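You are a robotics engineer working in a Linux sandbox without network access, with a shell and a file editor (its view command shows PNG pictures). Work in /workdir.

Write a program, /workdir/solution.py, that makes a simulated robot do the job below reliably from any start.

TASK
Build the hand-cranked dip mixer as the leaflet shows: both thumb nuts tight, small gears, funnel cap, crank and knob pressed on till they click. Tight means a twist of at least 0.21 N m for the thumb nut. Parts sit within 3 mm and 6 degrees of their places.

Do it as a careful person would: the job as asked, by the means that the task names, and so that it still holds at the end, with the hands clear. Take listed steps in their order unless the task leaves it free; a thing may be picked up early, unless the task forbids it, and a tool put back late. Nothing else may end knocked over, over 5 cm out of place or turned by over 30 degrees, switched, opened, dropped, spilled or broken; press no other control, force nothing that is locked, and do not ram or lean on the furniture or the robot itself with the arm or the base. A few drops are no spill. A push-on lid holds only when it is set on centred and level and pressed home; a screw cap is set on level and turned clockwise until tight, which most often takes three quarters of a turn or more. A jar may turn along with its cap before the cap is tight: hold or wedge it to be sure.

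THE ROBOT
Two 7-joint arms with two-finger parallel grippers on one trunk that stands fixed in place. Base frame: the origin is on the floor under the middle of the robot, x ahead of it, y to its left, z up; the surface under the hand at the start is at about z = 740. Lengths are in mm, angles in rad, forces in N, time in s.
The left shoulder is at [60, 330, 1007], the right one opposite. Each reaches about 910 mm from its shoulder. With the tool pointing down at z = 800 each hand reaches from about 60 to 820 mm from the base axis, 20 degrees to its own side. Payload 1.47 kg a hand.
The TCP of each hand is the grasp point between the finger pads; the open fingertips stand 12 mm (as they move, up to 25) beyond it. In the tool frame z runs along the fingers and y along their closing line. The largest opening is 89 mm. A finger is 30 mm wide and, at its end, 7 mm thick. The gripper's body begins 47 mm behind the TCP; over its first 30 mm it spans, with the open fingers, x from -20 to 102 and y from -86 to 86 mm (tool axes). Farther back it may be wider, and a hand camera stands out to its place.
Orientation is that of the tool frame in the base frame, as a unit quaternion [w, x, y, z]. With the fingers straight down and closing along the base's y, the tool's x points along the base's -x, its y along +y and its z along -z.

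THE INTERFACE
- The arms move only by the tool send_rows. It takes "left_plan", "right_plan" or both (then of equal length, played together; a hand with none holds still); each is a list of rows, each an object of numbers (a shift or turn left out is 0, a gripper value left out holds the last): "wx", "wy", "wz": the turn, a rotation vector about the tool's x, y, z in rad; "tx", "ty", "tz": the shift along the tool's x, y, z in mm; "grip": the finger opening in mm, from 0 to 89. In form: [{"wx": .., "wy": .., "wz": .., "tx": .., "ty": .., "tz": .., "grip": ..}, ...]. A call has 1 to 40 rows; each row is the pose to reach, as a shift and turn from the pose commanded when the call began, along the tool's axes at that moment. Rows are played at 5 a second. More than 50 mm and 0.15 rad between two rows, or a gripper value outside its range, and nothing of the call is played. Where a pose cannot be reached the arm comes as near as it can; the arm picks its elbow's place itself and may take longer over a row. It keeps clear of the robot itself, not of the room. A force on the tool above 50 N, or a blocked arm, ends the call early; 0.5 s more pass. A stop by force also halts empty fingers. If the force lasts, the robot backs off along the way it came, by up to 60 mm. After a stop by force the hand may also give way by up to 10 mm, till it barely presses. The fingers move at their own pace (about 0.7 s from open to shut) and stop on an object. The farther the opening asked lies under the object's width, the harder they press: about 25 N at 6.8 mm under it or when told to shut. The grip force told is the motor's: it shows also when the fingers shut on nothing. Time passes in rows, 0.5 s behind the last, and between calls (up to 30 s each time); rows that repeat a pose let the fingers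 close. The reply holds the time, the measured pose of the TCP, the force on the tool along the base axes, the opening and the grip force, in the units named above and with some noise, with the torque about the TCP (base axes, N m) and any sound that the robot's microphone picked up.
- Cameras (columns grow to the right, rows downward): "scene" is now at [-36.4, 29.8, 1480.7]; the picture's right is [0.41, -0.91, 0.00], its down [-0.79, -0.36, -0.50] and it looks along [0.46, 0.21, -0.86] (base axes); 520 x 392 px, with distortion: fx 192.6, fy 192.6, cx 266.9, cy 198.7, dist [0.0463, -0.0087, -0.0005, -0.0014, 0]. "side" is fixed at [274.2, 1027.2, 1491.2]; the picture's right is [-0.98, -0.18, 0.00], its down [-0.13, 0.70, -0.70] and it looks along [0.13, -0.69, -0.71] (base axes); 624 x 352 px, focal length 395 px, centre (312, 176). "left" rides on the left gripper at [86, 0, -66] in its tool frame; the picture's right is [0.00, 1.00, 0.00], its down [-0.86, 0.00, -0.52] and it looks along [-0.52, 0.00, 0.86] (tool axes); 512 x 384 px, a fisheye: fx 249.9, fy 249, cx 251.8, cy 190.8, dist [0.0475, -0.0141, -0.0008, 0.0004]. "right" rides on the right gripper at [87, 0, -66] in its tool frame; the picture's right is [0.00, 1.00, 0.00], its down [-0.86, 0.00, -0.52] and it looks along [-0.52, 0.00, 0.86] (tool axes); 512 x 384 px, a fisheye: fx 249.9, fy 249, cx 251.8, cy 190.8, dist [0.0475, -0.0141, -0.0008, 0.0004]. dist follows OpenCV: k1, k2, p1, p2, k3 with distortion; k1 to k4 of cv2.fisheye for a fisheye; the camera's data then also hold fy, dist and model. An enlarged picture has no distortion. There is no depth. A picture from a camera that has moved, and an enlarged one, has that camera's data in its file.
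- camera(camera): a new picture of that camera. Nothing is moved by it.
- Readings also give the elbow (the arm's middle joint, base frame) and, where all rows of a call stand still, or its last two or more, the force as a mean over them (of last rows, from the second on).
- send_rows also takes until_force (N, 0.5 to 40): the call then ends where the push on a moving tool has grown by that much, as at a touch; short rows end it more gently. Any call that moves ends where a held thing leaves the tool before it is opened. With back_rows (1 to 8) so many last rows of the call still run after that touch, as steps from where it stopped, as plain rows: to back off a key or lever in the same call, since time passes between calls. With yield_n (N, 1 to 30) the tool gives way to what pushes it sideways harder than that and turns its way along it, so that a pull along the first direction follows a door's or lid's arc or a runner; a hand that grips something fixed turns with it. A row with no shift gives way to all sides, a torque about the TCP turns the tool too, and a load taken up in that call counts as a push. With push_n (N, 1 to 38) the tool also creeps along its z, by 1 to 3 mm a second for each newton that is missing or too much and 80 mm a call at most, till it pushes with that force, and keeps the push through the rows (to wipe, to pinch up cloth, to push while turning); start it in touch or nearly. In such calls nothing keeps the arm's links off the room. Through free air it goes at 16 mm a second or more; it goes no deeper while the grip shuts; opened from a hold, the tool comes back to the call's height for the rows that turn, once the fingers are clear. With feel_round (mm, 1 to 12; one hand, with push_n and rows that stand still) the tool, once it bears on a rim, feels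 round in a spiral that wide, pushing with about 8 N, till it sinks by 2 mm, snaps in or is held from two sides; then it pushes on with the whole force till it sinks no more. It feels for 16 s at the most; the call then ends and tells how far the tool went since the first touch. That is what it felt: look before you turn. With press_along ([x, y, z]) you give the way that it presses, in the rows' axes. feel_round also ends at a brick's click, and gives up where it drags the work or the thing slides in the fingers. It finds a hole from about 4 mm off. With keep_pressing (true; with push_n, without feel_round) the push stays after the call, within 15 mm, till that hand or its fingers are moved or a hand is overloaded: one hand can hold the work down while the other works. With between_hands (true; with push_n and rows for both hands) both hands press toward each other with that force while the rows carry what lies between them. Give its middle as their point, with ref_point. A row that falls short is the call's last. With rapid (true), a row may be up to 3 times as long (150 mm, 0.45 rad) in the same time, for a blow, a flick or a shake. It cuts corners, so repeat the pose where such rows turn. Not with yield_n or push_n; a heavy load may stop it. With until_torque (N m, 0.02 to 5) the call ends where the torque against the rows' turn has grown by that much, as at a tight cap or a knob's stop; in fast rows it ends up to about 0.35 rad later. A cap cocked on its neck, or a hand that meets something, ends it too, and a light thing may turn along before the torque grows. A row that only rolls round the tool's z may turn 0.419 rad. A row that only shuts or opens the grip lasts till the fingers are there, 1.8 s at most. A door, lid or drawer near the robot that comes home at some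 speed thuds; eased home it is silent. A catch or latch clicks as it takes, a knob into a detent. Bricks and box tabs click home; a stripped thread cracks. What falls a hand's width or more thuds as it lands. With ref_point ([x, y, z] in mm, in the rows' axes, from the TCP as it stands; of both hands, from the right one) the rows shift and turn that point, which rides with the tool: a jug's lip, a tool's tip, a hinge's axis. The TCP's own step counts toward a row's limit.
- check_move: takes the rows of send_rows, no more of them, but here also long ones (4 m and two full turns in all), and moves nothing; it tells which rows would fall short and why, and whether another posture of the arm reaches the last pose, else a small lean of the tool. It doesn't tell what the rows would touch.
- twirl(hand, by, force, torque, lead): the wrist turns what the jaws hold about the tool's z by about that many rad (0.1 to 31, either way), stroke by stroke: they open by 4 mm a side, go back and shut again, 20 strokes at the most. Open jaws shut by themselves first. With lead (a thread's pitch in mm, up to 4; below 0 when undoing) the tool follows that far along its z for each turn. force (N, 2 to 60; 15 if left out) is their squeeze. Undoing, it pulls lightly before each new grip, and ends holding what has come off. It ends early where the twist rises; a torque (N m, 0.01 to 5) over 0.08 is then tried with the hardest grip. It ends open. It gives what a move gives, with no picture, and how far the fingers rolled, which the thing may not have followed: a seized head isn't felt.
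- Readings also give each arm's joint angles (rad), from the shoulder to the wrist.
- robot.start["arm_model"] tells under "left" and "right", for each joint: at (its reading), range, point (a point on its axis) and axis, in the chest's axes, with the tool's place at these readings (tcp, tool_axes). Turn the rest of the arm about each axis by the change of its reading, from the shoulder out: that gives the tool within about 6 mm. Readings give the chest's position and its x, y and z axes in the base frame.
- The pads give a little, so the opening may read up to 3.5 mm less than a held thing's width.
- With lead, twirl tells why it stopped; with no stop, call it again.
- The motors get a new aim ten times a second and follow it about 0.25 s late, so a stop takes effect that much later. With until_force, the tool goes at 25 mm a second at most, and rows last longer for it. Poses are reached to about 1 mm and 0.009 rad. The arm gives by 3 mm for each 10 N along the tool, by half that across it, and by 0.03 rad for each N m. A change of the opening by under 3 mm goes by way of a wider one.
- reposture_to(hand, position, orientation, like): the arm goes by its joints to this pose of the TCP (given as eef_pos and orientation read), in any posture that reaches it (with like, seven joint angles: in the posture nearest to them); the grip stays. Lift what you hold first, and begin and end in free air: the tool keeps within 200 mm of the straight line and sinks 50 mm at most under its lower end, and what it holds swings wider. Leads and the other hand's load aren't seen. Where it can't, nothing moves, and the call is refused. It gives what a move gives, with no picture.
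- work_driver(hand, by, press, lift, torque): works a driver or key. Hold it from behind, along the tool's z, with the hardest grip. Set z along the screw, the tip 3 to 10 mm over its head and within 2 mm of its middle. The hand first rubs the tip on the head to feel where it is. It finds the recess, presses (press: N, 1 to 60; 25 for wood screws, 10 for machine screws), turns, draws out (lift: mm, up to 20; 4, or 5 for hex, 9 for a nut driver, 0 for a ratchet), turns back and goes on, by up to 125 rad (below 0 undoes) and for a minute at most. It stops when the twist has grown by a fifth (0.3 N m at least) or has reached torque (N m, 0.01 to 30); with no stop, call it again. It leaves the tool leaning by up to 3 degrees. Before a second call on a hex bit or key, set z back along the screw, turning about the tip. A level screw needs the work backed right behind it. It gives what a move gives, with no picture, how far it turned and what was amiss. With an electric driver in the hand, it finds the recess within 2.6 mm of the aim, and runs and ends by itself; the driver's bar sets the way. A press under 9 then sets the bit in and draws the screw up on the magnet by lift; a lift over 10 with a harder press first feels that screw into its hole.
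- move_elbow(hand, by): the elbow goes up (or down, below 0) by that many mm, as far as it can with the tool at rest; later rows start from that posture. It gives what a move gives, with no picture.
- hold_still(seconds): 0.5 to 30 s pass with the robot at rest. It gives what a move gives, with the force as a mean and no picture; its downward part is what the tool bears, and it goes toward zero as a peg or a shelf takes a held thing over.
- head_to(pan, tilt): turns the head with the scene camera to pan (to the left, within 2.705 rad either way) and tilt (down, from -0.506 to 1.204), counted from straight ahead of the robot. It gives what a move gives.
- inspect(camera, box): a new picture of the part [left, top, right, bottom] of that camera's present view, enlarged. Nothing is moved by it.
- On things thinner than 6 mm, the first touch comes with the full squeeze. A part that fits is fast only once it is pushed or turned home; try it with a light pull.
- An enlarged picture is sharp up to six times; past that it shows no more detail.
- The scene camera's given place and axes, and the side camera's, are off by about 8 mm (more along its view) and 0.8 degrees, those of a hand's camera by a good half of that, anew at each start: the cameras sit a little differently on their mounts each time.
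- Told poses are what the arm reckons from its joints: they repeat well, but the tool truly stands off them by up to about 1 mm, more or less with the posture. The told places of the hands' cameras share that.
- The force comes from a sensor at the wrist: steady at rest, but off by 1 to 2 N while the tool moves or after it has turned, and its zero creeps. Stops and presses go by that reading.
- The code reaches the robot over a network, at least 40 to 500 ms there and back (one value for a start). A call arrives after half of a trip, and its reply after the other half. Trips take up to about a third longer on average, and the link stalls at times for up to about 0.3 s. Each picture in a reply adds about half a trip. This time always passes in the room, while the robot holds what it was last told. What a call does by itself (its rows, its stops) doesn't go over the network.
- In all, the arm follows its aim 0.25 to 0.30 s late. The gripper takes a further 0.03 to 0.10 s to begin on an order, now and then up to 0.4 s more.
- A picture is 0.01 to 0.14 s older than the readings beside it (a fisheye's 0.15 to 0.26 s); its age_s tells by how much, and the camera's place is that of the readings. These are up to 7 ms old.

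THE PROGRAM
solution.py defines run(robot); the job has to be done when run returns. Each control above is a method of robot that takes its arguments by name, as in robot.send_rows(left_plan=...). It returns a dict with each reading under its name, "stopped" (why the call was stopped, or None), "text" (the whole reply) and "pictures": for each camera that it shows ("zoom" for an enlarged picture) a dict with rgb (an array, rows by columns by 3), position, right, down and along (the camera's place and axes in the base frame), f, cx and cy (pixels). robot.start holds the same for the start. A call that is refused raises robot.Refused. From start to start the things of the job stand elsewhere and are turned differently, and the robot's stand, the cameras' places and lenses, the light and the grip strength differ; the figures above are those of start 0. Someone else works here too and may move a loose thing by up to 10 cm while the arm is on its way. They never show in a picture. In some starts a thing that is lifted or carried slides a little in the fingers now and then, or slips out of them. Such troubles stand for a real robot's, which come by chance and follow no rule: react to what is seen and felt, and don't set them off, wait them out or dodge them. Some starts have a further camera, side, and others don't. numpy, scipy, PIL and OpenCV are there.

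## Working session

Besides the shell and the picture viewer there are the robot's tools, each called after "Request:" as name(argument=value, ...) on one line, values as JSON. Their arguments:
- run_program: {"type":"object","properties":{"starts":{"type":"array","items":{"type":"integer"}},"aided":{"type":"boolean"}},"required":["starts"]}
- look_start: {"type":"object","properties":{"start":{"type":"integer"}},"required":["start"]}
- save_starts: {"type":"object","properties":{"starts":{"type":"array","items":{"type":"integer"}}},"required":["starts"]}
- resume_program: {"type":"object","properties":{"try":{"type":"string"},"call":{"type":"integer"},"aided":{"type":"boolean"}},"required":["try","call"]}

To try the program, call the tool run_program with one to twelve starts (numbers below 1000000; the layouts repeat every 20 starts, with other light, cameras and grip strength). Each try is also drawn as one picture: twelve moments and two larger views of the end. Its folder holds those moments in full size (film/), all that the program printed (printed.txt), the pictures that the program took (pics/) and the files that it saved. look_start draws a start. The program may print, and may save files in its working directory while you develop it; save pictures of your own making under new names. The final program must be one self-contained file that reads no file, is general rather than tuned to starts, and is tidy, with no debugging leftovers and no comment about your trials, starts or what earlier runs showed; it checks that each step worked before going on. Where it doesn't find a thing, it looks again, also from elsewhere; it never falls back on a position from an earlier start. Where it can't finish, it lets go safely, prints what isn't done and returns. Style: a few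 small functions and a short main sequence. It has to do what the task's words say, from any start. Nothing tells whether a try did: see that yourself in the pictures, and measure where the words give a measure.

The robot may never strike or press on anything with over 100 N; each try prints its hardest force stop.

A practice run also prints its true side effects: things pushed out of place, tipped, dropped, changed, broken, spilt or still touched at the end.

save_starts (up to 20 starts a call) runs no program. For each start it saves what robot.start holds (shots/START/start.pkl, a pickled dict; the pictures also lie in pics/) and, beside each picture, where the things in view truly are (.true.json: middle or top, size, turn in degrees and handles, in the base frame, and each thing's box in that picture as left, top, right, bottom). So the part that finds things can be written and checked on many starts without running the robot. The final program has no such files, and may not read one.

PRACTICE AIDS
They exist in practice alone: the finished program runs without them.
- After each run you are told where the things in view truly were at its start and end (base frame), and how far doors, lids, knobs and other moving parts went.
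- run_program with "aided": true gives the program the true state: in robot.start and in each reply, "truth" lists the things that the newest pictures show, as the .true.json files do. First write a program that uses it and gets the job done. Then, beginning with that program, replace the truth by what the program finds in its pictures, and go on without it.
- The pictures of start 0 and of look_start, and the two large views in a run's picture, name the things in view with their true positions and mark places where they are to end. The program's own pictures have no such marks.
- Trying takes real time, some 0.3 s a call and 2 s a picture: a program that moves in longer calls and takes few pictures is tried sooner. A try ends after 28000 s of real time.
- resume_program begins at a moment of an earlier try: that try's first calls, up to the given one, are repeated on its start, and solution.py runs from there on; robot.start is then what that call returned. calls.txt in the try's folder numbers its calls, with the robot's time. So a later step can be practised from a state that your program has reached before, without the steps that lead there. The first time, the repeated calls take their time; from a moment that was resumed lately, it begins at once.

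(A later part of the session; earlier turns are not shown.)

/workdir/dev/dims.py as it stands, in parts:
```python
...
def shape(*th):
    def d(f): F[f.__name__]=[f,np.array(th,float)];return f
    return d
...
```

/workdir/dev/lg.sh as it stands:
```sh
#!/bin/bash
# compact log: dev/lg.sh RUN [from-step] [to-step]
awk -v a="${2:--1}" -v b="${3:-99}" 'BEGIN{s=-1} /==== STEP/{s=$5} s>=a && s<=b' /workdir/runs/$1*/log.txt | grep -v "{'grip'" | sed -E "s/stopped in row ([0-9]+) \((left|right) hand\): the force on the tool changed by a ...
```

```bash
cd /workdir; cat src/a_geom.py src/b_shape.py src/e_map.py
```

```text
import collections
import functools
import itertools

import cv2
import numpy as np
from scipy import ndimage
from scipy.spatial import Delaunay, cKDTree
from scipy.spatial.transform import Rotation

# ---------------------------------------------------------------- poses (4 x 4, mm and rad)

X, Y, Z = np.eye(3)
TABLE = 740.0
CHANCE = np.random.default_rng(0)


def pose(shift=(0, 0, 0), turn=(0, 0, 0)):
    T = np.eye(4)
    T[:3, :3] = cv2.Rodrigues(np.array(turn, float))[0]
    T[:3, 3] = shift
    return T


DOWN = pose(turn=np.pi * Y)
inv = np.linalg.inv


def unit(v):
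    return v / (np.linalg.norm(v, axis=-1, keepdims=True) + 1e-12)


def circle(count):
    return np.arange(count) * 2 * np.pi / count


def apply(T, points):
    return points @ T[:3, :3].T + T[:3, 3]


def turn_of(T):
    return Rotation.from_matrix(T[:3, :3]).as_rotvec()


def yaw_of(T):
    return np.arctan2(T[1, 0], T[0, 0])


def angle(a, b):
    return np.arccos(np.clip(unit(a) @ unit(b), -1, 1))


def raised(T, dz):
    return pose(dz * Z) @ T


def turned(T, turn, point):
    """T turned about a point, both given in the base frame."""
    return pose(point, turn) @ pose(-np.asarray(point)) @ T


def gap(A, B):
    """Distance and angle between two poses."""
    return np.linalg.norm(A[:3, 3] - B[:3, 3]), np.linalg.norm(turn_of(inv(A) @ B))


# ---------------------------------------------------------------- shapes of the parts

def lathe(*profile, at=(0, 0)):
    """A turned solid; the profile lists radius, height, radius, height, ... from the bottom up."""
    return 'lathe', np.array(at, float), np.reshape(profile, (-1, 2)).astype(float)


def prism(outline, bottom, top):
    return 'prism', np.array(outline, float), (bottom, top)


def wire(*points):
    return 'wire', np.array(points, float), None


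def oblong(half_x, half_y, corner=0.0, at=(0, 0)):
    arc = np.linspace(0, np.pi / 2, 7 if corner else 1)
    return np.vstack([np.c_[np.cos(arc + k * np.pi / 2), np.sin(arc + k * np.pi / 2)] * corner
                      + np.multiply(signs, (half_x - corner, half_y - corner))
                      for k, signs in enumerate(((1, 1), (-1, 1), (-1, -1), (1, -1)))]) + at


def lobed(radius, depth, count):
    turn = circle(8 * count)
    return np.c_[np.cos(turn), np.sin(turn)] * (radius + depth * np.cos(count * turn))[:, None]


def along(path, spacing):
    """Evenly spread points on a polyline, with their tangents."""
    steps = np.diff(path, axis=0)
    ends = np.r_[0, np.cumsum(np.linalg.norm(steps, axis=1))]
    count = max(1, int(ends[-1] / spacing))
    s = (np.arange(count) + 0.5) * ends[-1] / count
    i = np.searchsorted(ends, s) - 1
    return np.hstack([path[i] + unit(steps[i]) * (s - ends[i])[:, None], unit(steps[i])])


class Shape:
    """Solids less bores. Smooth solids show only their contours, and bulk only hides and takes up room."""
    CELL = 0.5

    def __init__(self, solids, bores=(), smooth=(), bulk=(), lobes=0):
        self.solids = (*solids, *smooth)
        self.round = lobes > 0 or all(kind == 'lathe' and not plan.any() for kind, plan, _ in solids)
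        self.turns = circle(lobes or 24) if self.round else [0]
        corners = np.vstack([path for piece in (*self.solids, *bulk) for path in self.rims(piece, -1)])
        self.low, self.high = corners.min(0), corners.max(0)
        self.centre, self.radius = (self.low + self.high) / 2, np.linalg.norm(self.high - self.low) / 2
        self.spacing = self.radius ** 0.5 / 3.5
        self.edges = np.vstack([along(path, self.spacing) for piece in (*solids, *bores) for path in self.rims(piece, 0.3)])
        self.origin = self.low - 2
        grid = self.fill((*self.solids, *bulk), bores)
        core = ndimage.binary_erosion(grid)
        self.size, self.core = np.array(core.shape), np.packbits(core, bitorder='little')
        skin = np.argwhere(grid ^ core)
        skin = skin[CHANCE.permutation(len(skin))]
        blocks = skin // (4 if self.radius < 60 else 8) @ [10 ** 6, 10 ** 3, 1]
        self.skin = skin[np.unique(blocks, return_index=True)[1]] * self.CELL + self.origin
        self.tree, self.sparse = cKDTree(self.skin), self.skin[CHANCE.permutation(len(self.skin))[:600]]

    @staticmethod
    def rims(piece, least_bend):
        kind, plan, heights = piece
        if kind == 'wire':
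            return [plan]
        if kind == 'prism':
            return [np.c_[np.vstack([plan, plan[:1]]), np.full(len(plan) + 1, z)] for z in heights]
        turn, bends = np.linspace(0, 2 * np.pi, 145), np.diff(np.arctan2(*np.diff(heights, axis=0).T))
        return [np.c_[plan + r * np.c_[np.cos(turn), np.sin(turn)], np.full(145, z)]
                for (r, z), bend in zip(heights, [1, *np.abs(bends), 1]) if bend > least_bend]

    def fill(self, solids, bores):
        nx, ny, nz = np.ceil((self.high + 2 - self.origin) / self.CELL).astype(int)
        layers = np.zeros((nz, ny, nx), np.uint8)
        cells = lambda xy: np.round((xy - self.origin[:2]) / self.CELL * 16).astype(np.int32)
        for layer, z in zip(layers, self.origin[2] + self.CELL * np.arange(nz)):
            for value, pieces in ((1, solids), (0, bores)):
                for kind, plan, heights in pieces:
                    if kind == 'prism' and heights[0] <= z <= heights[1]:
                        cv2.fillPoly(layer, [cells(plan)], value, shift=4)
                    elif kind == 'lathe' and heights[0, 1] <= z <= heights[-1, 1]:
                        r = np.interp(z, heights[:, 1], heights[:, 0]) / self.CELL + 0.5 - value
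                        cv2.circle(layer, cells(plan).tolist(), int(16 * r), value, -1, shift=4)
        return layers.view(bool).T

    def contains(self, points):
        bits = np.ravel_multi_index(np.rint((points - self.origin) / self.CELL).astype(int).T, self.size, mode='clip').T
        return self.core[bits >> 3] >> (bits & 7) & 1 > 0

    def hides(self, points, eye):
        """Which of the points this shape hides from the eye, all in its own frame."""
        rays = unit(eye - points)
        with np.errstate(divide='ignore', invalid='ignore'):
            bounds = np.sort([(self.low - points) / rays, (self.high - points) / rays], axis=0)
        near, far = np.maximum(bounds[0].max(1), 0.5), bounds[1].min(1)
        hidden = far > near
        if hidden.any():
            reach = np.linspace(near[hidden], far[hidden], 64).T
            hidden[hidden] = self.contains(points[hidden, None] + rays[hidden, None] * reach[..., None]).any(1)
        return hidden

    def outline(self, eye):
        """Points and tangents of the edges and of the round walls' contours that the eye sees."""
        lines = [self.edges]
        for _, axis, profile in (piece for piece in self.solids if piece[0] == 'lathe'):
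            dx, dy = eye[:2] - axis
            for (r0, z0), (r1, z1) in zip(profile, profile[1:]):
                lean = (r0 + (r1 - r0) * (eye[2] - z0) / max(z1 - z0, 1e-6)) / (np.hypot(dx, dy) + 1e-6)
                for side in (-1, 1) if z1 - z0 > 2 and abs(lean) < 1 else ():
                    turn = np.arctan2(dy, dx) + side * np.arccos(lean)
                    out = np.array([np.cos(turn), np.sin(turn)])
                    lines.append(along(np.array([[*axis + r0 * out, z0], [*axis + r1 * out, z1]]), self.spacing))
        lines = np.vstack(lines)
        return lines[~self.hides(lines[:, :3], eye)]


# ---------------------------------------------------------------- the table seen from above

# Brightness, red less green and green less blue, relative to the table: middle and tolerance of each.
COLOURS = dict(red=((0.8, 1.05, 0.05), (0.5, 0.3, 0.15)), orange=((1.0, 0.6, 0.37), (0.5, 0.13, 0.2)),
               green=((1.05, -0.27, 0.07), (0.45, 0.11, 0.12)), black=((0.4, 0.0, -0.1), (0.25, 0.12, 0.2)),
               pale=((1.8, 0.0, -0.05), (0.5, 0.08, 0.1)), metal=((1.5, 0.0, -0.08), (0.7, 0.08, 0.1)),
               wood=((1.15, 0.3, 0.2), (0.5, 0.12, 0.12)), glass=((0.85, -0.05, -0.08), (0.2, 0.05, 0.05)),
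               slate=((1.0, -0.15, -0.15), (0.5, 0.08, 0.1)), blue=((1.1, -0.35, -0.5), (0.5, 0.15, 0.15)))


def table_colour(views):
    pixels = np.vstack([view.rgb[::8, ::8].reshape(-1, 3) for view in views]).astype(float)
    return np.median(pixels[(np.ptp(pixels, axis=1) < 0.33 * pixels.max(1)) & (pixels.max(1) > 60)], axis=0)


class Map:
    """Edges and colours on which several views agree, in level layers of a grid over the table."""
    CELL, RISE = 2.0, 2.5

    def __init__(self, views, low, high):
        self.views, self.low, self.layers = views, np.array(low, float), {}
        self.size = (np.subtract(high, low) / self.CELL).astype(int)
        self.flat = [self.flatten(view, table_colour([v for v in views if v.mount is view.mount])) for view in views]
        self.likely = np.float32(ndimage.uniform_filter(np.float32(self.blend(0, 1)[..., 0] > 0.6), 40) > 0.35)

    def flatten(self, view, grey):
        """The view as if taken straight down, a pixel to the millimetre on the table: edges and colours, as bytes."""
        T = view.T
        corner = np.array([[u, v, 1] for u in (0, 512) for v in (0, 512)]) - [*view.middle, 0]
        rays = (corner / [view.f, view.f, 1]) @ T[:3, :3].T
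        height = T[2, 3] - TABLE
        spots = np.clip(rays[:, :2] / np.maximum(-rays[:, 2:], 0.1), -1.2, 1.2) * height
        start, size = spots.min(0), np.ptp(spots, axis=0).astype(int)
        x, y = np.meshgrid(*map(np.arange, size), indexing='ij')
        pixels = view.pixels(np.dstack([x, y, 0 * x]) + [*(start + T[:2, 3]), TABLE])
        rgb = cv2.remap(view.rgb / grey, pixels, None, cv2.INTER_LINEAR, borderMode=cv2.BORDER_REPLICATE).astype(np.float32)
        valid = ((pixels > 2) & (pixels < 509)).all(2)
        smooth = cv2.GaussianBlur(np.sqrt(rgb + 0.1), None, 0.9)
        slope = cv2.Sobel(smooth, -1, 0, 1) + 1j * cv2.Sobel(smooth, -1, 1, 0)
        power = np.sum(np.abs(slope) ** 2, axis=2)
        sharp = cv2.morphologyEx(np.sqrt(power), cv2.MORPH_TOPHAT, np.ones((5, 5))) ** 2
        edges = np.sum(slope ** 2, axis=2) / (power + 1e-9) * 3 * sharp / (sharp + cv2.dilate(sharp, np.ones((3, 3))) + 0.016)
        bright = rgb.mean(2) + 1e-3
        colour = np.dstack([bright, -np.diff(rgb, axis=2) / bright[..., None]])
        floor = cv2.dilate(cv2.erode(np.uint8(bright < 0.45), np.ones((4, 71))), np.ones((15, 81))) > 0
        pack = lambda used, *parts: np.uint8(np.clip(100.5 + 50 * cv2.blur(np.dstack([*parts, used]) * used[..., None], (2, 2)), 0, 255))
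        return T[:3, 3], start - 0.5, pack(valid & ~floor, edges.real, edges.imag), pack(valid, colour)

    def ignore(self, shape, T):
        """Rubs out the edges of a thing that is known, or all of it if it is patterned."""
        for eye, start, edges, _ in self.flat:
            if np.linalg.norm(apply(T, shape.centre)[:2] - eye[:2]) < 330 + shape.radius:
                patterned = shape in (SHAPES['leaflet'], SHAPES['tray'])
                points = apply(T, shape.skin if patterned else shape.outline(apply(inv(T), eye))[:, :3]) - eye
                for row, column in (points[:, :2] * (TABLE - eye[2]) / points[:, 2:] - start).astype(int).tolist():
                    edges[max(row - 2, 0):max(row + 4, 0), max(column - 2, 0):max(column + 4, 0), :2] = 100
        self.layers = {key: layer for key, layer in self.layers.items() if key[1] in COLOURS}

    def favour(self, region):
        """Makes a place the less likely, the farther it is outside the region (a triangulation)."""
        outside = region.find_simplex(np.moveaxis(np.indices(self.size), 0, -1) * self.CELL + self.low) < 0
        self.likely /= 1 + (ndimage.distance_transform_edt(outside) * self.CELL / 120) ** 2

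    def blend(self, level, which):
        """The mean of the views' edges (which = 0) or colours (1) in one layer."""
        total = np.full((*self.size, 3 + which), -100 * len(self.flat), np.int16)
        for eye, start, *images in self.flat:
            scale = (eye[2] - TABLE) / (eye[2] - TABLE - level * self.RISE)
            first = (self.low - eye[:2]) * scale - start
            warp = np.array([[self.CELL * scale, 0, first[1]], [0, self.CELL * scale, first[0]]])
            total += cv2.warpAffine(images[which], warp, self.size[::-1], flags=cv2.INTER_LINEAR | cv2.WARP_INVERSE_MAP,
                                    borderValue=(100,) * 4)
        return total[..., :-1] / np.maximum(total[..., -1:], 75 - 50 * which, dtype=np.float32)

    def layer(self, level, channel):
        """One layer, flattened: an edge direction (0 to 3) or the likeness to a named colour."""
        if (level, channel) not in self.layers:
            values = self.blend(level, channel in COLOURS)
            if channel in COLOURS:
                middle, width = np.float32(COLOURS[channel])
                new = {channel: np.clip(2 - np.abs((values - middle) / width).max(2), 0, 1)}
            else:
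                new = {k: values @ np.float32([np.cos(k * np.pi / 4), np.sin(k * np.pi / 4)]) for k in range(4)}
            self.layers.update({(level, key): np.int8(60 * image).ravel() for key, image in new.items()})
        return self.layers[level, channel]

    def mean_of(self, points, channels):
        """For every cell: the mean of the layers' values at these points, were the cell their origin."""
        total = np.zeros(self.size.prod(), np.int16)
        cells = np.rint((points - TABLE * Z) / [self.CELL, self.CELL, self.RISE]).astype(int)
        for (i, j, level), channel in zip(cells.tolist(), channels):
            shift, crosswise = i * self.size[1] + j, channel in range(4, 8)
            values = self.layer(level, channel - 4 if crosswise else channel)[max(shift, 0):len(total) + min(shift, 0)]
            part = total[max(-shift, 0):][:len(values)]
            (np.subtract if crosswise else np.add)(part, values, out=part)
        return total.reshape(self.size) / np.float32(60 * len(points))

    def candidates(self, shape, colour, tilts, yaws, heights):
        """The poses in which the shape, resting at one of the heights, suits the map best, and their scores."""
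        best, poses = np.zeros(self.size, np.float32), []
        which = np.zeros(self.size, int)
        for tilt in tilts:
            R = pose(turn=tilt) @ pose(-shape.centre)
            lines, faces = top_view(shape, R)
            lift = TABLE - apply(R, shape.skin)[:, 2].min()
            for yaw, height in itertools.product(yaws if np.any(tilt) or not shape.round else [0], heights):
                T = pose((lift + height) * Z, yaw * Z) @ R
                tangents = lines[:, 3:] @ T[:3, :3].T
                directions = np.rint(np.arctan2(tangents[:, 1], tangents[:, 0]) * 8 / np.pi + 4).astype(int) % 8
                edges = [np.maximum(self.mean_of(apply(T, lines[half, :3]), directions[half].tolist()), 0)
                         for half in np.split(np.arange(len(lines)), 2)]
                score = 2 * edges[0] * edges[1] / (edges[0] + edges[1] + 1e-6) * self.likely
                score *= 0.05 + self.mean_of(apply(T, faces), [colour] * len(faces))
                which[score > best] = len(poses)
                best = np.maximum(best, score)
                poses.append(T)
        peaks = np.argwhere((best == ndimage.maximum_filter(best, 7)) & (best > 0.04))
        peaks = sorted(map(tuple, peaks), key=lambda cell: -best[cell])[:80]
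        return [(pose([*(self.low + self.CELL * np.array(cell)), 0]) @ poses[which[cell]], best[cell]) for cell in peaks]


def top_view(shape, R):
    """Edge points, lengthwise ones first, and face points of a shape, turned by R, that show from all round above."""
    eyes = apply(inv(R), np.array([[0, 0, 900], [300, 0, 900], [-300, 0, 900], [0, 300, 900], [0, -300, 900]]))
    lines = shape.outline(eyes[0])
    lines = lines[np.abs(lines[:, 3:] @ R[2, :3]) < 0.9]
    lines = lines[sum(shape.hides(lines[:, :3] + 3 * R[2, :3], eye) for eye in eyes) < 1]
    heights = shape.skin @ R[2, :3]
    faces = shape.skin[heights < heights.min() + 110]
    faces = faces[sum(shape.hides(faces, eye) for eye in eyes) < 1]
    pick = lambda rows, count: rows[np.linspace(0, len(rows) - 1, count).astype(int)]
    lengthwise = np.abs(lines[:, 3:] @ R[0, :3]) - np.abs(lines[:, 3:] @ R[1, :3])
    middle = np.clip(0, *np.percentile(lengthwise, [10, 90]))
    return np.vstack([pick(lines[lengthwise >= middle], 28), pick(lines[lengthwise <= middle], 28)]), pick(faces, 18)
```

```bash
cd /workdir; grep -n -B14 "does not sit" runs/020_start{100,102}/log.txt | grep -E "fit#|TROUBLE|INSERT" | sed -E 's/runs.020_start//; s/ +/ /g' | cut -c1-190; echo; grep -n -B14 -m3 "does not sit" runs/020_start117/log.txt | grep -E "fit#|TROUBLE|INSERT" | sed -E 's/ +/ /g' | cut -c1-190
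```

```text
100/log.txt-316-[425 t661] fit#201 deck 1 m 0.70 d [-0.23 -0.47 -1.92] deg [-0.71 6.37 -0.04] at [398.09 218.26 901.9 ] tilt 1.2
100/log.txt-317-[425 t661] fit#202 deck 1 m 0.69 d [ 0.13 -0.5 -1.88] deg [-0.76 -5.05 -0.02] at [398.1 218.25 901.88] tilt 1.2
100/log.txt-318-[425 t661] fit#203 deck 1 m 0.70 d [ 0.39 -0.48 -1.86] deg [ -0.73 -13.6 0.04] at [398.09 218.27 901.89] tilt 1.2
100/log.txt-322-[428 t674] INSERT deck True h -0.6 
100/log.txt-325-[436 t684] fit#204 mixer 2 m 0.50 d [-2.91 2.37 -1.24] deg [ 0.11 -0.12 -0.35] at [-2.44 6.51 -2.5 ] tilt 0.2
100/log.txt-326-[436 t684] fit#205 deck 2 m 0.77 d [ 2.65 -2.42 0.16] deg [-0.02 -0.11 -0.06] at [396.88 219.34 835.12] tilt 0.2
100/log.txt-327-[436 t684] fit#206 deck 2 m 0.55 d [ 2.68 -2.55 -0.06] deg [ 0.08 -0.1 -0.03] at [404.91 219.17 834.92] tilt 0.1
100/log.txt-328-[436 t684] fit#207 deck 2 m 0.77 d [ 0.04 -0.04 -0.04] deg [-0.01 -0.01 0. ] at [396.88 219.34 835.09] tilt 0.0
100/log.txt-329-[436 t684] fit#208 deck 2 m 0.77 d [ 0. -0. 0.] deg [0. 0.01 0. ] at [396.88 219.33 835.12] tilt 0.1
100/log.txt:330:[436 t684] TROUBLE the deck does not sit as it should
102/log.txt-1199-[1047 t1736] fit#811 funnel 1 m 0.70 d [-0.27 0.08 -1.84] deg [-0.07 14.05 -0.04] at [456.6 227.51 883.95] tilt 0.3
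102/log.txt-1200-[1047 t1736] fit#812 funnel 1 m 0.71 d [ 0.04 0.07 -1.91] deg [-0.06 5.52 -0.04] at [456.68 227.5 883.97] tilt 0.2
102/log.txt-1201-[1047 t1736] fit#813 funnel 1 m 0.72 d [ 0.45 0.08 -1.93] deg [-0.06 -5.86 -0.05] at [456.76 227.47 883.99] tilt 0.1
102/log.txt-1202-[1047 t1736] fit#814 funnel 1 m 0.41 d [-3.26 -0.08 -0.82] deg [-0.34 -9.87 -0.06] at [458.4 226.8 881.44] tilt 4.5
102/log.txt-1206-[1050 t1745] INSERT funnel True h 1.8 
102/log.txt-1209-[1058 t1754] fit#815 mixer 2 m 0.38 d [ 0.39 -0.21 -0.24] deg [ 0.01 0. -0.08] at [ 0.02 0.57 -0.25] tilt 0.0
102/log.txt-1210-[1058 t1754] fit#816 funnel 2 m 0.52 d [-1.33 -1.34 2.22] deg [ 0.37 -0.08 0.12] at [455.77 226.29 835.67] tilt 0.4
102/log.txt-1211-[1058 t1754] fit#817 funnel 2 m 0.52 d [-0.09 -0.24 0.1 ] deg [ 0. -0. 0.02] at [455.6 225.83 835.76] tilt 0.0
102/log.txt-1212-[1058 t1754] fit#818 funnel 2 m 0.53 d [-0. -0.01 0.01] deg [-0. 0.01 0. ] at [455.76 226.28 835.68] tilt 0.4
102/log.txt:1213:[1058 t1754] TROUBLE the funnel does not sit as it should

192-[297 t394] fit#125 deck 1 m 0.86 d [ 0.08 0.12 -1.89] deg [ 0.4 5.62 -0.16] at [494.57 170.45 901.11] tilt 0.4
193-[297 t394] fit#126 deck 1 m 0.86 d [ 0.47 0.12 -1.89] deg [ 0.39 -5.83 -0.2 ] at [494.57 170.45 901.11] tilt 0.4
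194-[297 t394] fit#127 deck 1 m 0.83 d [ 0.75 0.12 -1.84] deg [ 0.38 -14.42 -0.23] at [494.57 170.46 901.1 ] tilt 0.4
198-[300 t404] INSERT deck True h -1.3 
201-[308 t412] fit#128 mixer 2 m 0.57 d [-3.77 0.67 -1.27] deg [-0.05 -0.05 0.05] at [-2.83 -0.61 -1.57] tilt 0.1
202-[308 t412] fit#129 deck 2 m 0.82 d [ 3.89 -0.67 -0.45] deg [0.01 0.01 0.1 ] at [494.56 170.55 834.91] tilt 0.0
203-[308 t412] fit#130 deck 2 m 0.55 d [ 4. -0.67 -0.48] deg [-0.02 0.11 0.09] at [502.63 170.47 834.86] tilt 0.1
204-[308 t412] fit#131 deck 2 m 0.82 d [-0.01 0.01 0. ] deg [ 0. 0. -0.] at [494.56 170.55 834.91] tilt 0.0
205-[308 t412] fit#132 deck 2 m 0.82 d [ 0.01 -0. -0. ] deg [-0. 0.01 -0. ] at [494.56 170.55 834.91] tilt 0.0
206:[308 t412] TROUBLE the deck does not sit as it should
251-[352 t463] fit#163 deck 1 m 0.83 d [ 0.52 0.3 -2.23] deg [ 0.19 -14.61 0.01] at [496.84 171.27 900.73] tilt 0.2
257-[357 t477] INSERT deck True h -0.6 
260-[365 t485] fit#164 mixer 2 m 0.51 d [-5.64 0.28 -1.49] deg [-0.02 -0.03 0.26] at [-4.35 -2.37 -1.71] tilt 0.0
261-[365 t485] fit#165 deck 2 m 0.83 d [ 4.08 -0.82 0.74] deg [ 0.07 -0.01 -0.32] at [495.27 170.3 835.03] tilt 0.0
262-[365 t485] fit#166 deck 2 m 0.54 d [ 4.28 -0.83 0.71] deg [ 0.04 0.21 -0.32] at [503.38 170.23 834.98] tilt 0.2
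263-[365 t485] fit#167 deck 2 m 0.83 d [-0. 0.01 0.01] deg [ 0. 0. -0.] at [495.27 170.3 835.04] tilt 0.0
264-[365 t485] fit#168 deck 2 m 0.83 d [ 0.01 -0. 0. ] deg [0. 0.01 0. ] at [495.27 170.3 835.03] tilt 0.0
265:[365 t485] TROUBLE the deck does not sit as it should
308-[408 t534] fit#197 deck 1 m 0.73 d [-0.36 -0.42 -2.19] deg [-0.62 6.34 0.06] at [494.79 170.79 901.61] tilt 1.2
309-[408 t534] fit#198 deck 1 m 0.73 d [ 0.04 -0.42 -2.2 ] deg [-0.6 -5.11 0.11] at [494.79 170.78 901.61] tilt 1.2
310-[408 t534] fit#199 deck 1 m 0.73 d [ 0.33 -0.46 -2.1 ] deg [ -0.67 -13.71 0.11] at [494.82 170.76 901.59] tilt 1.2
314-[411 t545] INSERT deck True h -0.2 
317-[419 t553] fit#200 mixer 2 m 0.63 d [-3.87 1.65 -0.56] deg [-0. -0.05 0.29] at [-2.29 -0.9 -0.97] tilt 0.0
318-[419 t553] fit#201 deck 2 m 0.84 d [ 3.76 -1.99 -0.17] deg [ 0.03 -0.23 0.25] at [494.59 170.26 835.33] tilt 0.0
319-[419 t553] fit#202 deck 2 m 0.58 d [ 3.87 -2.03 -0.25] deg [ 0.03 -0.13 0.22] at [502.67 170.18 835.24] tilt 0.1
320-[419 t553] fit#203 deck 2 m 0.84 d [ 0.01 -0.01 0. ] deg [-0. -0. 0.] at [494.59 170.26 835.33] tilt 0.0
321-[419 t553] fit#204 deck 2 m 0.84 d [ 0.01 -0. 0. ] deg [0. 0.01 0. ] at [494.59 170.26 835.33] tilt 0.0
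322:[419 t553] TROUBLE the deck does not sit as it should
```

```bash
cd /workdir; grep -h "DONE" runs/019*/log.txt | sed -E 's/.*DONE [0-9]+ //; s/\[//; s/\]//' | awk '{k=$1; n[k]++; l=sqrt($3*$3+$4*$4); if(l>ml[k])ml[k]=l; z[k]+=$5; if(!(k in mz)||$5>mz[k])mz[k]=$5; if(!(k in nz)||$5<nz[k])nz[k]=$5; if($7>mt[k])mt[k]=$7} END{for(k in n) printf "%s n %d lat<=%.1f z %.1f (%.1f..%.1f) tilt<=%.1f\n",k,n[k],ml[k],z[k]/n[k],nz[k],mz[k],mt[k]}'; echo; grep -n -B22 -m2 "sleeve does not sit" runs/020_start115/log.txt | grep -E "fit#.*(mixer|sleeve 2)|TROUBLE|INSERT|rows" | sed -E 's/ +/ /g' | cut -c1-190; echo; grep -n -B22 -m3 "nut does not sit" runs/020_start117/log.txt | grep -E "fit#.*(mixer|nut 2)|TROUBLE|INSERT|twirl" | sed -E 's/ +/ /g' | cut -c1-330
```

```text
funnel n 8 lat<=2.9 z -0.1 (-1.1..0.5) tilt<=2.6
cap n 8 lat<=2.4 z -0.6 (-1.2..-0.1) tilt<=1.0
nut n 16 lat<=1.1 z 0.5 (-1.2..1.3) tilt<=1.5
washer n 8 lat<=1.5 z -0.9 (-2.0..0.6) tilt<=1.9
ring n 10 lat<=1.1 z -0.3 (-0.8..0.6) tilt<=0.0
deck n 9 lat<=1.4 z -1.4 (-2.1..-0.4) tilt<=0.0
knob n 7 lat<=3.7 z 0.4 (-0.3..1.6) tilt<=2.0
crank n 7 lat<=2.3 z -0.2 (-1.0..0.3) tilt<=0.0
drive_gear n 8 lat<=1.8 z -1.2 (-2.0..-0.4) tilt<=0.0
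whisk n 17 lat<=2.0 z -0.5 (-1.4..0.7) tilt<=0.0
bowl n 9 lat<=1.8 z -1.0 (-1.3..-0.4) tilt<=0.6
cover n 8 lat<=1.6 z 0.1 (-0.5..0.8) tilt<=0.0
sleeve n 16 lat<=2.6 z -0.2 (-2.3..1.1) tilt<=0.0
small_gear n 16 lat<=2.0 z -0.6 (-1.6..0.5) tilt<=2.7

740-[809 t1251] send_rows l 1 {'tx': -0.42, 'ty': 0.52, 'tz': -0.51} -> [424.8 94.4 928.3] F [0.1 0.2 0.6] M [-0.03 0.08 -0.01] w 19.5 g 27.8 
741-[810 t1252] send_rows l 1 {'tx': 0.39, 'ty': 0.42, 'tz': 0.47} -> [425.4 93.6 928.3] F [0.2 0.2 0.4] M [-0.03 0.07 -0.01] w 19.5 g 28.3 
742-[811 t1254] send_rows l 37 {'tx': -55.13, 'ty': -1.23, 'tz': 46.78} {'until_force': 5} -> [425.6 93.3 918.6] F [-0.3 -0.3 0.7] M [ 0.01 -0.01 0.01] w 19.5 g 28.2 stopped in row 8 (left h
743-[812 t1261] send_rows l 2 {} {'push_n': 8, 'press_along': [-0.76, -0.01, 0.64], 'feel_round': 3} -> [428.5 92.8 875. ] F [-0.1 0. 1.2] M [-0.01 0.05 0. ] w 19.5 g 27.9 {'the left tool we
744-[813 t1262] send_rows l 3 {'tx': -4.18, 'ty': -0.04, 'tz': 3.35} {'until_force': 5} -> [428.7 92.9 875. ] F [-0.3 -0.1 0.4] M [0.01 0. 0. ] w 19.5 g 28.0 stopped in row 3 (left hand): th
745-[813 t1262] INSERT sleeve True h 2.3 
746-[814 t1264] send_rows l 2 {'grip': 31.5} -> [428.8 92.9 875. ] F [-0.2 0.1 -0.2] M [-0.01 -0.04 -0.01] w 31.7 g 0.1 
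747-[815 t1265] send_rows l 4 {'tz': -25.0} -> [409.9 88.5 891.1] F [ 0. -0.4 0.1] M [0.03 0.01 0.05] w 31.7 g 0.0 
748-[822 t1273] fit#468 mixer 2 m 0.52 d [-0.12 -0.04 0.52] deg [ 0.01 -0. 0.06] at [ 0.02 -0.37 0.49] tilt 0.0
749-[822 t1273] fit#469 sleeve 2 m 0.71 d [ 3.88 -1.36 0.27] deg [-0.01 0.05 -0.12] at [446.02 97.03 842.93] tilt 0.1
750-[822 t1273] fit#470 sleeve 2 m 0.70 d [ 0.01 -0. -0.01] deg [ 0. 0. -0.02] at [446.04 97. 842.92] tilt 0.0
751-[822 t1273] fit#471 sleeve 2 m 0.71 d [ 0.01 -0. -0.01] deg [ 0. 0. -0.] at [446.03 97.03 842.92] tilt 0.1
752:[822 t1273] TROUBLE the sleeve does not sit as it should
814-[867 t1338] send_rows l 1 {'tx': -0.06, 'ty': -0.83} -> [438.7 97.6 927.9] F [0.4 0.4 0. ] M [-0.06 0.07 0. ] w 19.5 g 28.4 
815-[868 t1340] send_rows l 1 {'tx': 0.36, 'ty': -0.14} -> [439.3 98.7 927.9] F [ 0. 0.6 -0.1] M [-0.09 0. 0. ] w 19.5 g 28.3 
816-[869 t1342] send_rows l 37 {'tx': -0.79, 'ty': 1.41, 'tz': 72.06} {'until_force': 5} -> [439.7 98.4 917. ] F [0.1 0.2 0.5] M [-0.01 0.02 0. ] w 19.5 g 27.8 stopped in row 9 (left hand): 
817-[870 t1351] send_rows l 2 {} {'push_n': 8, 'press_along': [-0.01, 0.01, 1.0], 'feel_round': 3} -> [445.5 97.1 874.1] F [-0.1 0.1 0.2] M [ 0.01 0.02 -0.01] w 19.5 g 28.0 {'the left tool w
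818-[871 t1352] send_rows l 3 {'tx': -0.05, 'ty': 0.02, 'tz': 4.28} {'until_force': 5} -> [445.6 96.9 874.1] F [-0.2 0.2 0.4] M [-0.01 0.01 0. ] w 19.5 g 27.5 stopped in row 3 (left hand): t
819-[871 t1352] INSERT sleeve True h 1.3 
820-[872 t1354] send_rows l 2 {'grip': 31.5} -> [445.6 96.9 874.2] F [ 0.1 -0.3 0.2] M [0.04 0.01 0. ] w 31.7 g 0.0 
821-[873 t1356] send_rows l 6 {'tz': -40.0} -> [445.4 96.5 914.5] F [ 0. -0.1 -0.1] M [0.01 0.01 0. ] w 31.7 g 0.0 
822-[881 t1365] fit#519 mixer 2 m 0.49 d [0.4 0.37 0.04] deg [-0. 0. 0.2] at [ 0.75 -1.23 0.04] tilt 0.0
823-[881 t1365] fit#520 sleeve 2 m 0.57 d [ 5.35 -0.95 -0.35] deg [-0.28 0.12 -0.07] at [446.21 97. 841.91] tilt 0.2
824-[881 t1365] fit#521 sleeve 2 m 0.58 d [0.02 0.01 0. ] deg [-0. 0. -0.01] at [446.25 97.05 841.91] tilt 0.0
825-[881 t1365] fit#522 sleeve 2 m 0.58 d [0.01 0. 0.01] deg [-0. -0.01 -0. ] at [446.23 97. 841.92] tilt 0.2
826:[881 t1365] TROUBLE the sleeve does not sit as it should

1235-[1253 t1808] INSERT nut True h -4.0 
1236-[1254 t1870] twirl r 1 {} {'by': 24, 'force': 20, 'torque': 0.28, 'lead': 1.25} -> [494.5 97.4 902. ] F [-0.1 0. 0.1] M [ 0.01 -0.01 0.02] w 44.3 g 0.1 {'fingers rolled': 18.675, 'strokes': 7} ['fingers rolled: 18.675', 'strokes: 7']
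1237-[1255 t1929] twirl r 1 {} {'by': 24, 'force': 20, 'torque': 0.28, 'lead': 1.25} -> [495. 96.8 904.8] F [ 0. -0.1 -0.1] M [0.03 0. 0.01] w 44.3 g 0.1 {'fingers rolled': 15.533, 'strokes': 6} ['fingers rolled: 15.533', 'strokes: 6']
1238-[1256 t1988] twirl r 1 {} {'by': 24, 'force': 20, 'torque': 0.28, 'lead': 1.25} -> [494.4 97.5 904.5] F [-0.3 0.3 0. ] M [-0.04 -0.04 0.01] w 44.3 g 0.0 {'fingers rolled': 15.708, 'strokes': 6} ['fingers rolled: 15.708', 'strokes: 6']
1240-[1264 t1999] fit#775 mixer 2 m 0.40 d [-0.39 0.11 -0.44] deg [-0.01 0. -0.01] at [-0.48 0.08 -0.39] tilt 0.0
1241-[1264 t1999] fit#776 nut 2 m 0.56 d [-0.03 -0.05 -3.92] deg [-1.06 -2.38 -7.87] at [495.45 98.3 866.61] tilt 2.3
1242-[1264 t1999] fit#777 nut 2 m 0.55 d [-0.15 -0.11 -4.05] deg [-0.71 -1.79 10.82] at [495.24 98.33 866.47] tilt 1.6
1243-[1264 t1999] fit#778 nut 2 m 0.57 d [-0.04 -0.04 -3.91] deg [-1.1 -2.22 1.56] at [495.42 98.33 866.61] tilt 2.1
1244-[1264 t1999] fit#779 nut 2 m 0.51 d [-0.15 -0.02 -0.1 ] deg [-0. -0. -0.11] at [494.97 98.41 866.51] tilt 0.0
1245-[1264 t1999] fit#780 nut 2 m 0.57 d [ 0. 0. -0.01] deg [ 0. -0.02 0.03] at [495.42 98.33 866.6 ] tilt 2.2
1246:[1264 t1999] TROUBLE the nut does not sit as it should
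1297-[1315 t2075] INSERT nut True h -3.3 
1298-[1316 t2136] twirl l 1 {} {'by': 24, 'force': 20, 'torque': 0.28, 'lead': 1.25} -> [494.4 99.4 902. ] F [-0.6 -1.5 1.4] M [ 0.23 -0.08 -0.02] w 44.3 g 0.1 {'fingers rolled': 17.628, 'strokes': 7} ['fingers rolled: 17.628', 'strokes: 7']
1299-[1317 t2195] twirl l 1 {} {'by': 24, 'force': 20, 'torque': 0.28, 'lead': 1.25} -> [493.9 99.4 902.4] F [-0.5 -1.4 1.4] M [ 0.2 -0.08 -0.02] w 44.3 g 0.1 {'fingers rolled': 15.708, 'strokes': 6} ['fingers rolled: 15.708', 'strokes: 6']
1300-[1318 t2254] twirl l 1 {} {'by': 24, 'force': 20, 'torque': 0.28, 'lead': 1.25} -> [494.8 98.5 903.2] F [-0.5 -1.4 1.4] M [ 0.18 -0.06 -0.03] w 44.1 g 0.1 {'fingers rolled': 15.708, 'strokes': 6} ['fingers rolled: 15.708', 'strokes: 6']
1302-[1326 t2263] fit#813 mixer 2 m 0.41 d [-0.27 0.41 0.1 ] deg [ 0.01 0. -0.22] at [-0.69 2.52 0.1 ] tilt 0.0
1303-[1326 t2263] fit#814 nut 2 m 0.57 d [ 0.13 -0.65 -3.62] deg [ 0.63 -0.23 8.51] at [494.4 99.08 866.96] tilt 1.0
1304-[1326 t2263] fit#815 nut 2 m 0.59 d [ 0.06 -0.64 -3.7 ] deg [ 0.16 0.65 -0.53] at [494.21 99.03 866.88] tilt 1.0
1305-[1326 t2263] fit#816 nut 2 m 0.58 d [ 0.04 -0.67 -3.66] deg [-0.36 1.38 -9.58] at [494.1 98.95 866.92] tilt 1.6
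1306-[1326 t2263] fit#817 nut 2 m 0.56 d [ 0.06 -0.05 0.05] deg [ 0. 0. -0.13] at [494.4 98.9 866.92] tilt 0.0
1307-[1326 t2263] fit#818 nut 2 m 0.60 d [-0.01 0.02 -0.02] deg [-0. 0.02 -0.01] at [494.2 99.05 866.85] tilt 1.0
1308:[1326 t2263] TROUBLE the nut does not sit as it should
1359-[1376 t2347] INSERT nut True h -3.5 
1360-[1377 t2408] twirl r 1 {} {'by': 24, 'force': 20, 'torque': 0.28, 'lead': 1.25} -> [494.9 96.9 901.6] F [ 0.1 -0.3 0.2] M [0.05 0.02 0.01] w 44.3 g 0.0 {'fingers rolled': 18.151, 'strokes': 7} ['fingers rolled: 18.151', 'strokes: 7']
1361-[1378 t2478] twirl r 1 {} {'by': 24, 'force': 20, 'torque': 0.28, 'lead': 1.25} -> [495.6 97.9 903.1] F [-0.1 -0.2 -0.1] M [0.04 0. 0.01] w 44.3 g 0.1 {'fingers rolled': 18.675, 'strokes': 7} ['fingers rolled: 18.675', 'strokes: 7']
1362-[1379 t2537] twirl r 1 {} {'by': 24, 'force': 20, 'torque': 0.28, 'lead': 1.25} -> [494.6 97.9 902.6] F [-0.2 -0.3 -0.3] M [ 0.06 -0.01 0.02] w 44.3 g 0.1 {'fingers rolled': 15.708, 'strokes': 6} ['fingers rolled: 15.708', 'strokes: 6']
1364-[1387 t2548] fit#851 mixer 2 m 0.41 d [0.4 0.25 0.23] deg [ 0.01 -0. 0.1 ] at [ 0.63 -0.51 0.19] tilt 0.0
1365-[1387 t2548] fit#852 nut 2 m 0.51 d [-0.29 -0.08 -3.85] deg [ -1.72 -2.01 -11.32] at [495.3 97.62 866.87] tilt 2.2
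1366-[1387 t2548] fit#853 nut 2 m 0.52 d [-0.28 -0.03 -3.87] deg [-1.44 -2. 7.5 ] at [495.34 97.74 866.85] tilt 2.1
1367-[1387 t2548] fit#854 nut 2 m 0.51 d [-0.26 -0.04 -3.86] deg [-1.59 -2.4 -1.92] at [495.4 97.69 866.86] tilt 2.5
1368-[1387 t2548] fit#855 nut 2 m 0.49 d [-0.07 0.06 -0.14] deg [-0. -0. 0.35] at [495. 97.95 866.71] tilt 0.0
1369-[1387 t2548] fit#856 nut 2 m 0.53 d [ 0.02 0. -0.01] deg [-0.01 -0.01 0.08] at [495.36 97.75 866.84] tilt 2.1
1370:[1387 t2548] TROUBLE the nut does not sit as it should
```

```bash
cd /workdir; W=170 dev/lg.sh 020_start118 15 15 | grep -vE "fit#.* 1 m" | head -70
```

```text
[1204] ==== STEP 15 cap
[1204] choose cap 0.5s right cost 8.2 tilt 20 w 49.2 G [-0.68 0. 29.]
[1213] fit#885 cap 2 m 0.16 d [2.02 1.37 2.46] deg [-2.99 -1.51 -0.17] at [428.78 -502.18 762.52] tilt 8.5
[1213] fit#886 cap 2 m 0.17 d [2. 0.22 2.27] deg [-0.98 4.47 0.] at [430.31 -502.06 764.75] tilt 4.9
[1213] fit#887 cap 2 m 0.18 d [3.43 4.39 0.82] deg [0.5 6.35 -0.4] at [429.43 -496.76 761.23] tilt 21.2
[1213] fit#888 cap 2 m 0.15 d [2.54 -0.39 2.77] deg [-6.36 0.95 0.54] at [427.57 -502.82 762.9] tilt 12.0
[1213] fit#889 cap 2 m 0.18 d [-0.3 1.41 1.56] deg [-2.86 0.69 0.53] at [424.15 -502.13 761.74] tilt 14.2
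[1213] fit#890 cap 2 m 0.18 d [1.93 0.61 1.21] deg [2.46 3.93 -0.33] at [426.67 -503.84 761.43] tilt 15.7
[1213] fit#891 cap 2 m 0.15 d [1.7 0.36 1.81] deg [-1.36 -2.45 -0.82] at [428.51 -505.07 762.27] tilt 22.5
[1213] fit#892 cap 2 m 0.16 d [2.79 0.5 2.58] deg [-0.23 3.19 1.87] at [430.56 -504.13 763.03] tilt 22.2
[1213] fit#893 cap 2 m 0.18 d [2.62 1.61 5.74] deg [-3.59 0.34 -0.92] at [431.2 -502.01 766.37] tilt 26.6
[1213] fit#894 cap 2 m 0.14 d [1.28 -0.31 3.71] deg [-2.1 1.82 0.51] at [429.12 -502.31 764.19] tilt 23.0
[1213] fit#895 cap 2 m 0.12 d [2.88 1.39 -2.2] deg [-1.33 3.12 -0.73] at [429.3 -497.92 759.38] tilt 42.4
[1213] fit#896 cap 2 m 0.16 d [0.16 2.3 0.97] deg [1.14 -0.01 -0.68] at [423.85 -497.86 762.37] tilt 40.0
[1213] fit#897 cap 2 m 0.20 d [-0.01 1.55 4.87] deg [-3.7 -6.05 0.1] at [422.88 -502.02 765.68] tilt 30.3
[1213] fit#898 cap 2 m 0.19 d [3.95 0.84 2.] deg [2.23 -3.67 -0.44] at [427.86 -505.17 763.02] tilt 33.8
[1213] fit#899 cap 2 m 0.18 d [2.74 1.98 -0.34] deg [3. 2.57 -0.27] at [429.12 -505.11 761.01] tilt 39.2
[1213] fit#900 cap 2 m 0.15 d [0.24 0.83 4.32] deg [4.05 -0.04 2.41] at [429.74 -504.76 766.08] tilt 45.1
[1213] fit#901 cap 2 m 0.18 d [0.41 1.46 3.13] deg [-3.78 -2.76 -0.89] at [431.07 -502.1 765.47] tilt 52.5
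[1213] fit#902 cap 2 m 0.14 d [1.69 0.49 0.51] deg [-3.54 1.89 -0.06] at [430.93 -500.24 762.25] tilt 44.8
[1213] fit#903 cap 2 m 0.17 d [0.69 0.37 0.6] deg [-0. 0. 0.11] at [430.61 -501.36 765.32] tilt 0.0
[1213] fit#904 cap 2 m 0.18 d [-0.02 -0.01 0.01] deg [0.06 -0.18 0.02] at [430.31 -502.06 764.76] tilt 5.0
[1213] TROUBLE the cap is not where it was
[1213] CALL recover
[1213] CALL scan [425.9 -503.33 766.]
[1230] update 5 4s missing [] new [(cap, [470, -505, 774], 81)]
[1230] ==== STEP 15 cap
[1230] choose cap 0.1s None
[1230] CALL set_aside cap
[1230] choose cap 1.2s right cost 8.5 tilt 65 w 49.2 G [10.46 0. 22.75]
[1230] choose cap 0.5s left cost 4.2 tilt 0 w 49.2 G [-0. 0. 25.24]
[1230] choose cap 0.5s right cost 8.5 tilt 65 w 49.2 G [10.46 0. 22.75]
[1238] fit#905 cap 2 m 0.13 d [1.2 -0.47 -1.91] deg [1.14 7.1 0.56] at [465.5 -505.55 772.08] tilt 88.2
[1238] fit#906 cap 2 m 0.14 d [1.35 -0.15 0.69] deg [-1.24 2.83 -0.54] at [466.85 -505.65 773.06] tilt 91.0
[1238] fit#907 cap 2 m 0.15 d [4.03 1.22 -0.8] deg [-1.26 2.88 0.] at [468.36 -503.51 772.84] tilt 84.7
[1238] fit#908 cap 2 m 0.13 d [-0.1 -0.01 -0.01] deg [-0.74 2.44 0.63] at [464.25 -505.05 775.01] tilt 98.0
[1238] fit#909 cap 2 m 0.13 d [-0.06 -0.6 0.29] deg [0.37 -2.75 1.18] at [464.29 -505.76 775.35] tilt 98.4
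[1238] fit#910 cap 2 m 0.14 d [0.28 -0.22 0.91] deg [-0.74 3.59 -1.43] at [464.64 -505.14 776.01] tilt 98.7
[1238] fit#911 cap 2 m 0.14 d [5.04 -1.21 -1.02] deg [2.16 0.72 0.5] at [469.39 -506.59 772.32] tilt 81.9
[1238] fit#912 cap 2 m 0.12 d [0.16 -0.46 -1.61] deg [0.76 -3.69 -0.38] at [465.09 -505.83 769.88] tilt 63.3
[1238] fit#913 cap 2 m 0.13 d [-0.91 0.9 -0.76] deg [-0.59 -6.22 -0.07] at [464.48 -504.16 769.97] tilt 54.8
[1238] fit#914 cap 2 m 0.12 d [0.58 3.7 0.98] deg [-1.31 1.78 0.87] at [465.27 -501.06 773.04] tilt 69.2
[1238] fit#915 cap 2 m 0.17 d [4.21 0.93 1.51] deg [1.08 7.67 2.28] at [468.52 -503.73 775.89] tilt 91.9
[1238] fit#916 cap 2 m 0.42 d [0.53 0.17 1.58] deg [-2.64 16.13 -1.5] at [466.08 -504.94 779.45] tilt 127.9
[1238] fit#917 cap 2 m 0.41 d [0.47 -0.69 1.51] deg [0.64 3.9 0.39] at [466.03 -505.8 779.39] tilt 127.9
[1238] fit#918 cap 2 m 0.40 d [0.43 3.13 1.42] deg [3.96 17.01 2.23] at [465.99 -501.98 779.3] tilt 127.9
[1238] fit#919 cap 2 m 0.15 d [6.45 1.4 1.15] deg [0.37 0.17 -0.74] at [470.8 -504.21 774.6] tilt 82.9
[1238] fit#920 cap 2 m 0.12 d [-0.88 -0.04 -0.68] deg [-0.82 1.84 0.6] at [464.64 -506.43 770.08] tilt 55.3
[1238] fit#921 cap 2 m 0.12 d [1.53 1.33 -1.69] deg [-3.49 -0.17 1.97] at [468.14 -504.12 767.77] tilt 38.0
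[1238] fit#922 cap 2 m 0.14 d [0.11 2.03 0.43] deg [5.1 3.26 -1.46] at [465.56 -501.36 771.54] tilt 59.1
[1238] choose cap 1.7s right cost 11.6 tilt 90 w 49.2 G [14.74 0. 17.5]
[1243] TROUBLE the cap is no longer where it was
[1243] CALL recover
[1244] r 3 {tz: -20.0} -> [519.8 -502.8 819.2] F [-1.3 1.9 -0.9] M [-0.27 -0.08 0.2] w 60.8 
[1244] CALL scan [470.29 -505.13 774.19]
[1262] update 5 5s missing [] new []
[1262] ==== STEP 15 cap
[1262] choose cap 0.0s None
[1262] CALL set_aside cap
[1262] choose cap 1.6s right cost 8.9 tilt 90 w 49.2 G [14.74 0. 17.5]
[1262] choose cap 0.4s left cost 4.2 tilt 0 w 49.2 G [-0. 0. 25.24]
[1262] choose cap 0.8s right cost 9.7 tilt 90 w 49.2 G [14.74 0. 17.5]
[1269] fit#924 cap 2 m 0.22 d [1.71 0.68 1.05] deg [-0.03 -4.27 -0.07] at [464.63 -501.54 770.34] tilt 84.6
[1269] fit#925 cap 2 m 0.22 d [0.19 0.05 0.39] deg [-0.33 -0.09 0.45] at [464.82 -501.54 770.71] tilt 84.5
[1269] fit#926 cap 2 m 0.21 d [1.34 0.79 2.22] deg [-0.67 -2.48 -0.53] at [464.26 -501.35 771.7] tilt 86.5
[1269] fit#927 cap 2 m 0.47 d [6.62 0.74 0.37] deg [-0.73 0.72 -1.33] at [469.69 -501.49 771.65] tilt 103.7
[1269] fit#928 cap 2 m 0.51 d [2.98 -1.17 -8.] deg [-0.23 -0.35 -0.22] at [466.19 -503.38 763.76] tilt 108.5
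[1269] fit#929 cap 2 m 0.49 d [7.06 -0.79 2.28] deg [0.71 0.79 1.29] at [470.13 -503.02 773.55] tilt 103.7
[1269] fit#930 cap 2 m 0.22 d [1.74 0.67 0.97] deg [-0.1 -4.32 -0.33] at [464.67 -501.57 770.25] tilt 84.5
[1269] fit#931 cap 2 m 0.22 d [1.56 0.59 0.18] deg [0.79 9.49 -2.13] at [464.5 -501.62 769.43] tilt 84.3
```

```bash
cd /workdir; cat > dev/show.py <<'E'
import sys,cv2,glob,numpy as np
ims=[]
for a in sys.argv[1:]:
    r,n=a.split(':');im=cv2.imread(glob.glob(f'/workdir/runs/{r}*/fit{int(n):03d}.jpg')[0])
    ims+=[im[:,k:k+400] for k in range(0,im.shape[1],400)]
while len(ims)%4: ims.append(ims[0]*0)
cv2.imwrite('/workdir/dev/o.png',np.vstack([np.hstack(ims[i:i+4]) for i in range(0,len(ims),4)]))
E
python3 dev/show.py 020_start118:916 020_start118:885 020_start117:775 020_start117:778; grep -E "STEP|DONE|TROUBLE|INSERT|twirl" runs/020_start117/log.txt | sed -E 's/ +/ /g' | cut -c1-110 | sed -n '30,75p'
```

```text
[615 t808] ==== STEP 6 small_gear
[652 t852] INSERT small_gear True h 0.4 snap
[662 t861] DONE 6 small_gear off [-0.97 -1.27 -0.63] tilt 0.0 yaw 0.1
[662 t861] ==== STEP 7 washer
[685 t894] TROUBLE the washer has slipped out of the fingers
[710 t925] ==== STEP 7 washer
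[721 t942] TROUBLE the washer cannot be taken
[741 t966] ==== STEP 7 washer
[741 t966] TROUBLE the washer cannot be taken
[756 t983] ==== STEP 7 washer
[756 t983] TROUBLE the washer cannot be taken
[771 t1003] ==== STEP 7 washer
[771 t1003] TROUBLE the washer cannot be taken
[786 t1020] ==== STEP 7 washer
[786 t1020] TROUBLE the washer cannot be taken
[801 t1037] ==== STEP 7 washer
[801 t1037] TROUBLE the washer cannot be taken
[816 t1055] ==== STEP 7 washer
[816 t1055] TROUBLE the washer cannot be taken
[831 t1074] ==== STEP 7 washer
[867 t1128] INSERT washer True h 2.0 
[877 t1138] DONE 7 washer off [-2.12 -1.52 -0.76] tilt 0.0 yaw 0.4
[877 t1138] ==== STEP 8 drive_gear
[902 t1172] TROUBLE the drive_gear has slipped out of the fingers
[919 t1189] ==== STEP 8 drive_gear
[957 t1254] INSERT drive_gear True h -0.7 
[966 t1265] DONE 8 drive_gear off [-1.81 -1.68 -0.71] tilt 0.0 yaw 0.1
[966 t1265] ==== STEP 9 sleeve
[999 t1319] INSERT sleeve True h -0.5 
[1009 t1329] DONE 9 sleeve off [ 0.3 -0.55 -1.33] tilt 0.0 yaw -0.1
[1009 t1329] ==== STEP 10 sleeve
[1042 t1377] INSERT sleeve True h 0.4 
[1052 t1386] DONE 10 sleeve off [ 0.15 0.48 -0.59] tilt 0.0 yaw -0.1
[1052 t1386] ==== STEP 11 cover
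[1087 t1443] INSERT cover True h 0.4 
[1095 t1450] DONE 11 cover off [ 2.16 -1.94 0.54] tilt 0.0 yaw 0.0
[1095 t1450] ==== STEP 12 nut
[1115 t1480] TROUBLE the nut has slipped out of the fingers
[1135 t1503] ==== STEP 12 nut
[1173 t1559] INSERT nut True h 7.1 
[1174 t1621] twirl l 1 {} {'by': 24, 'force': 20, 'torque': 0.28, 'lead': 1.25} -> [495.1 243.5 908.9] F [-0.1
[1175 t1680] twirl l 1 {} {'by': 24, 'force': 20, 'torque': 0.28, 'lead': 1.25} -> [494.1 242.8 905. ] F [-0.5
[1176 t1713] twirl l 1 {} {'by': 24, 'force': 20, 'torque': 0.28, 'lead': 1.25} -> [494.5 243.3 905.1] F [ 0.1
[1183 t1721] DONE 12 nut off [ 0.88 -1.9 0.46] tilt 0.0 yaw 4.5
[1183 t1721] ==== STEP 13 nut
[1204 t1749] TROUBLE the nut has slipped out of the fingers
```

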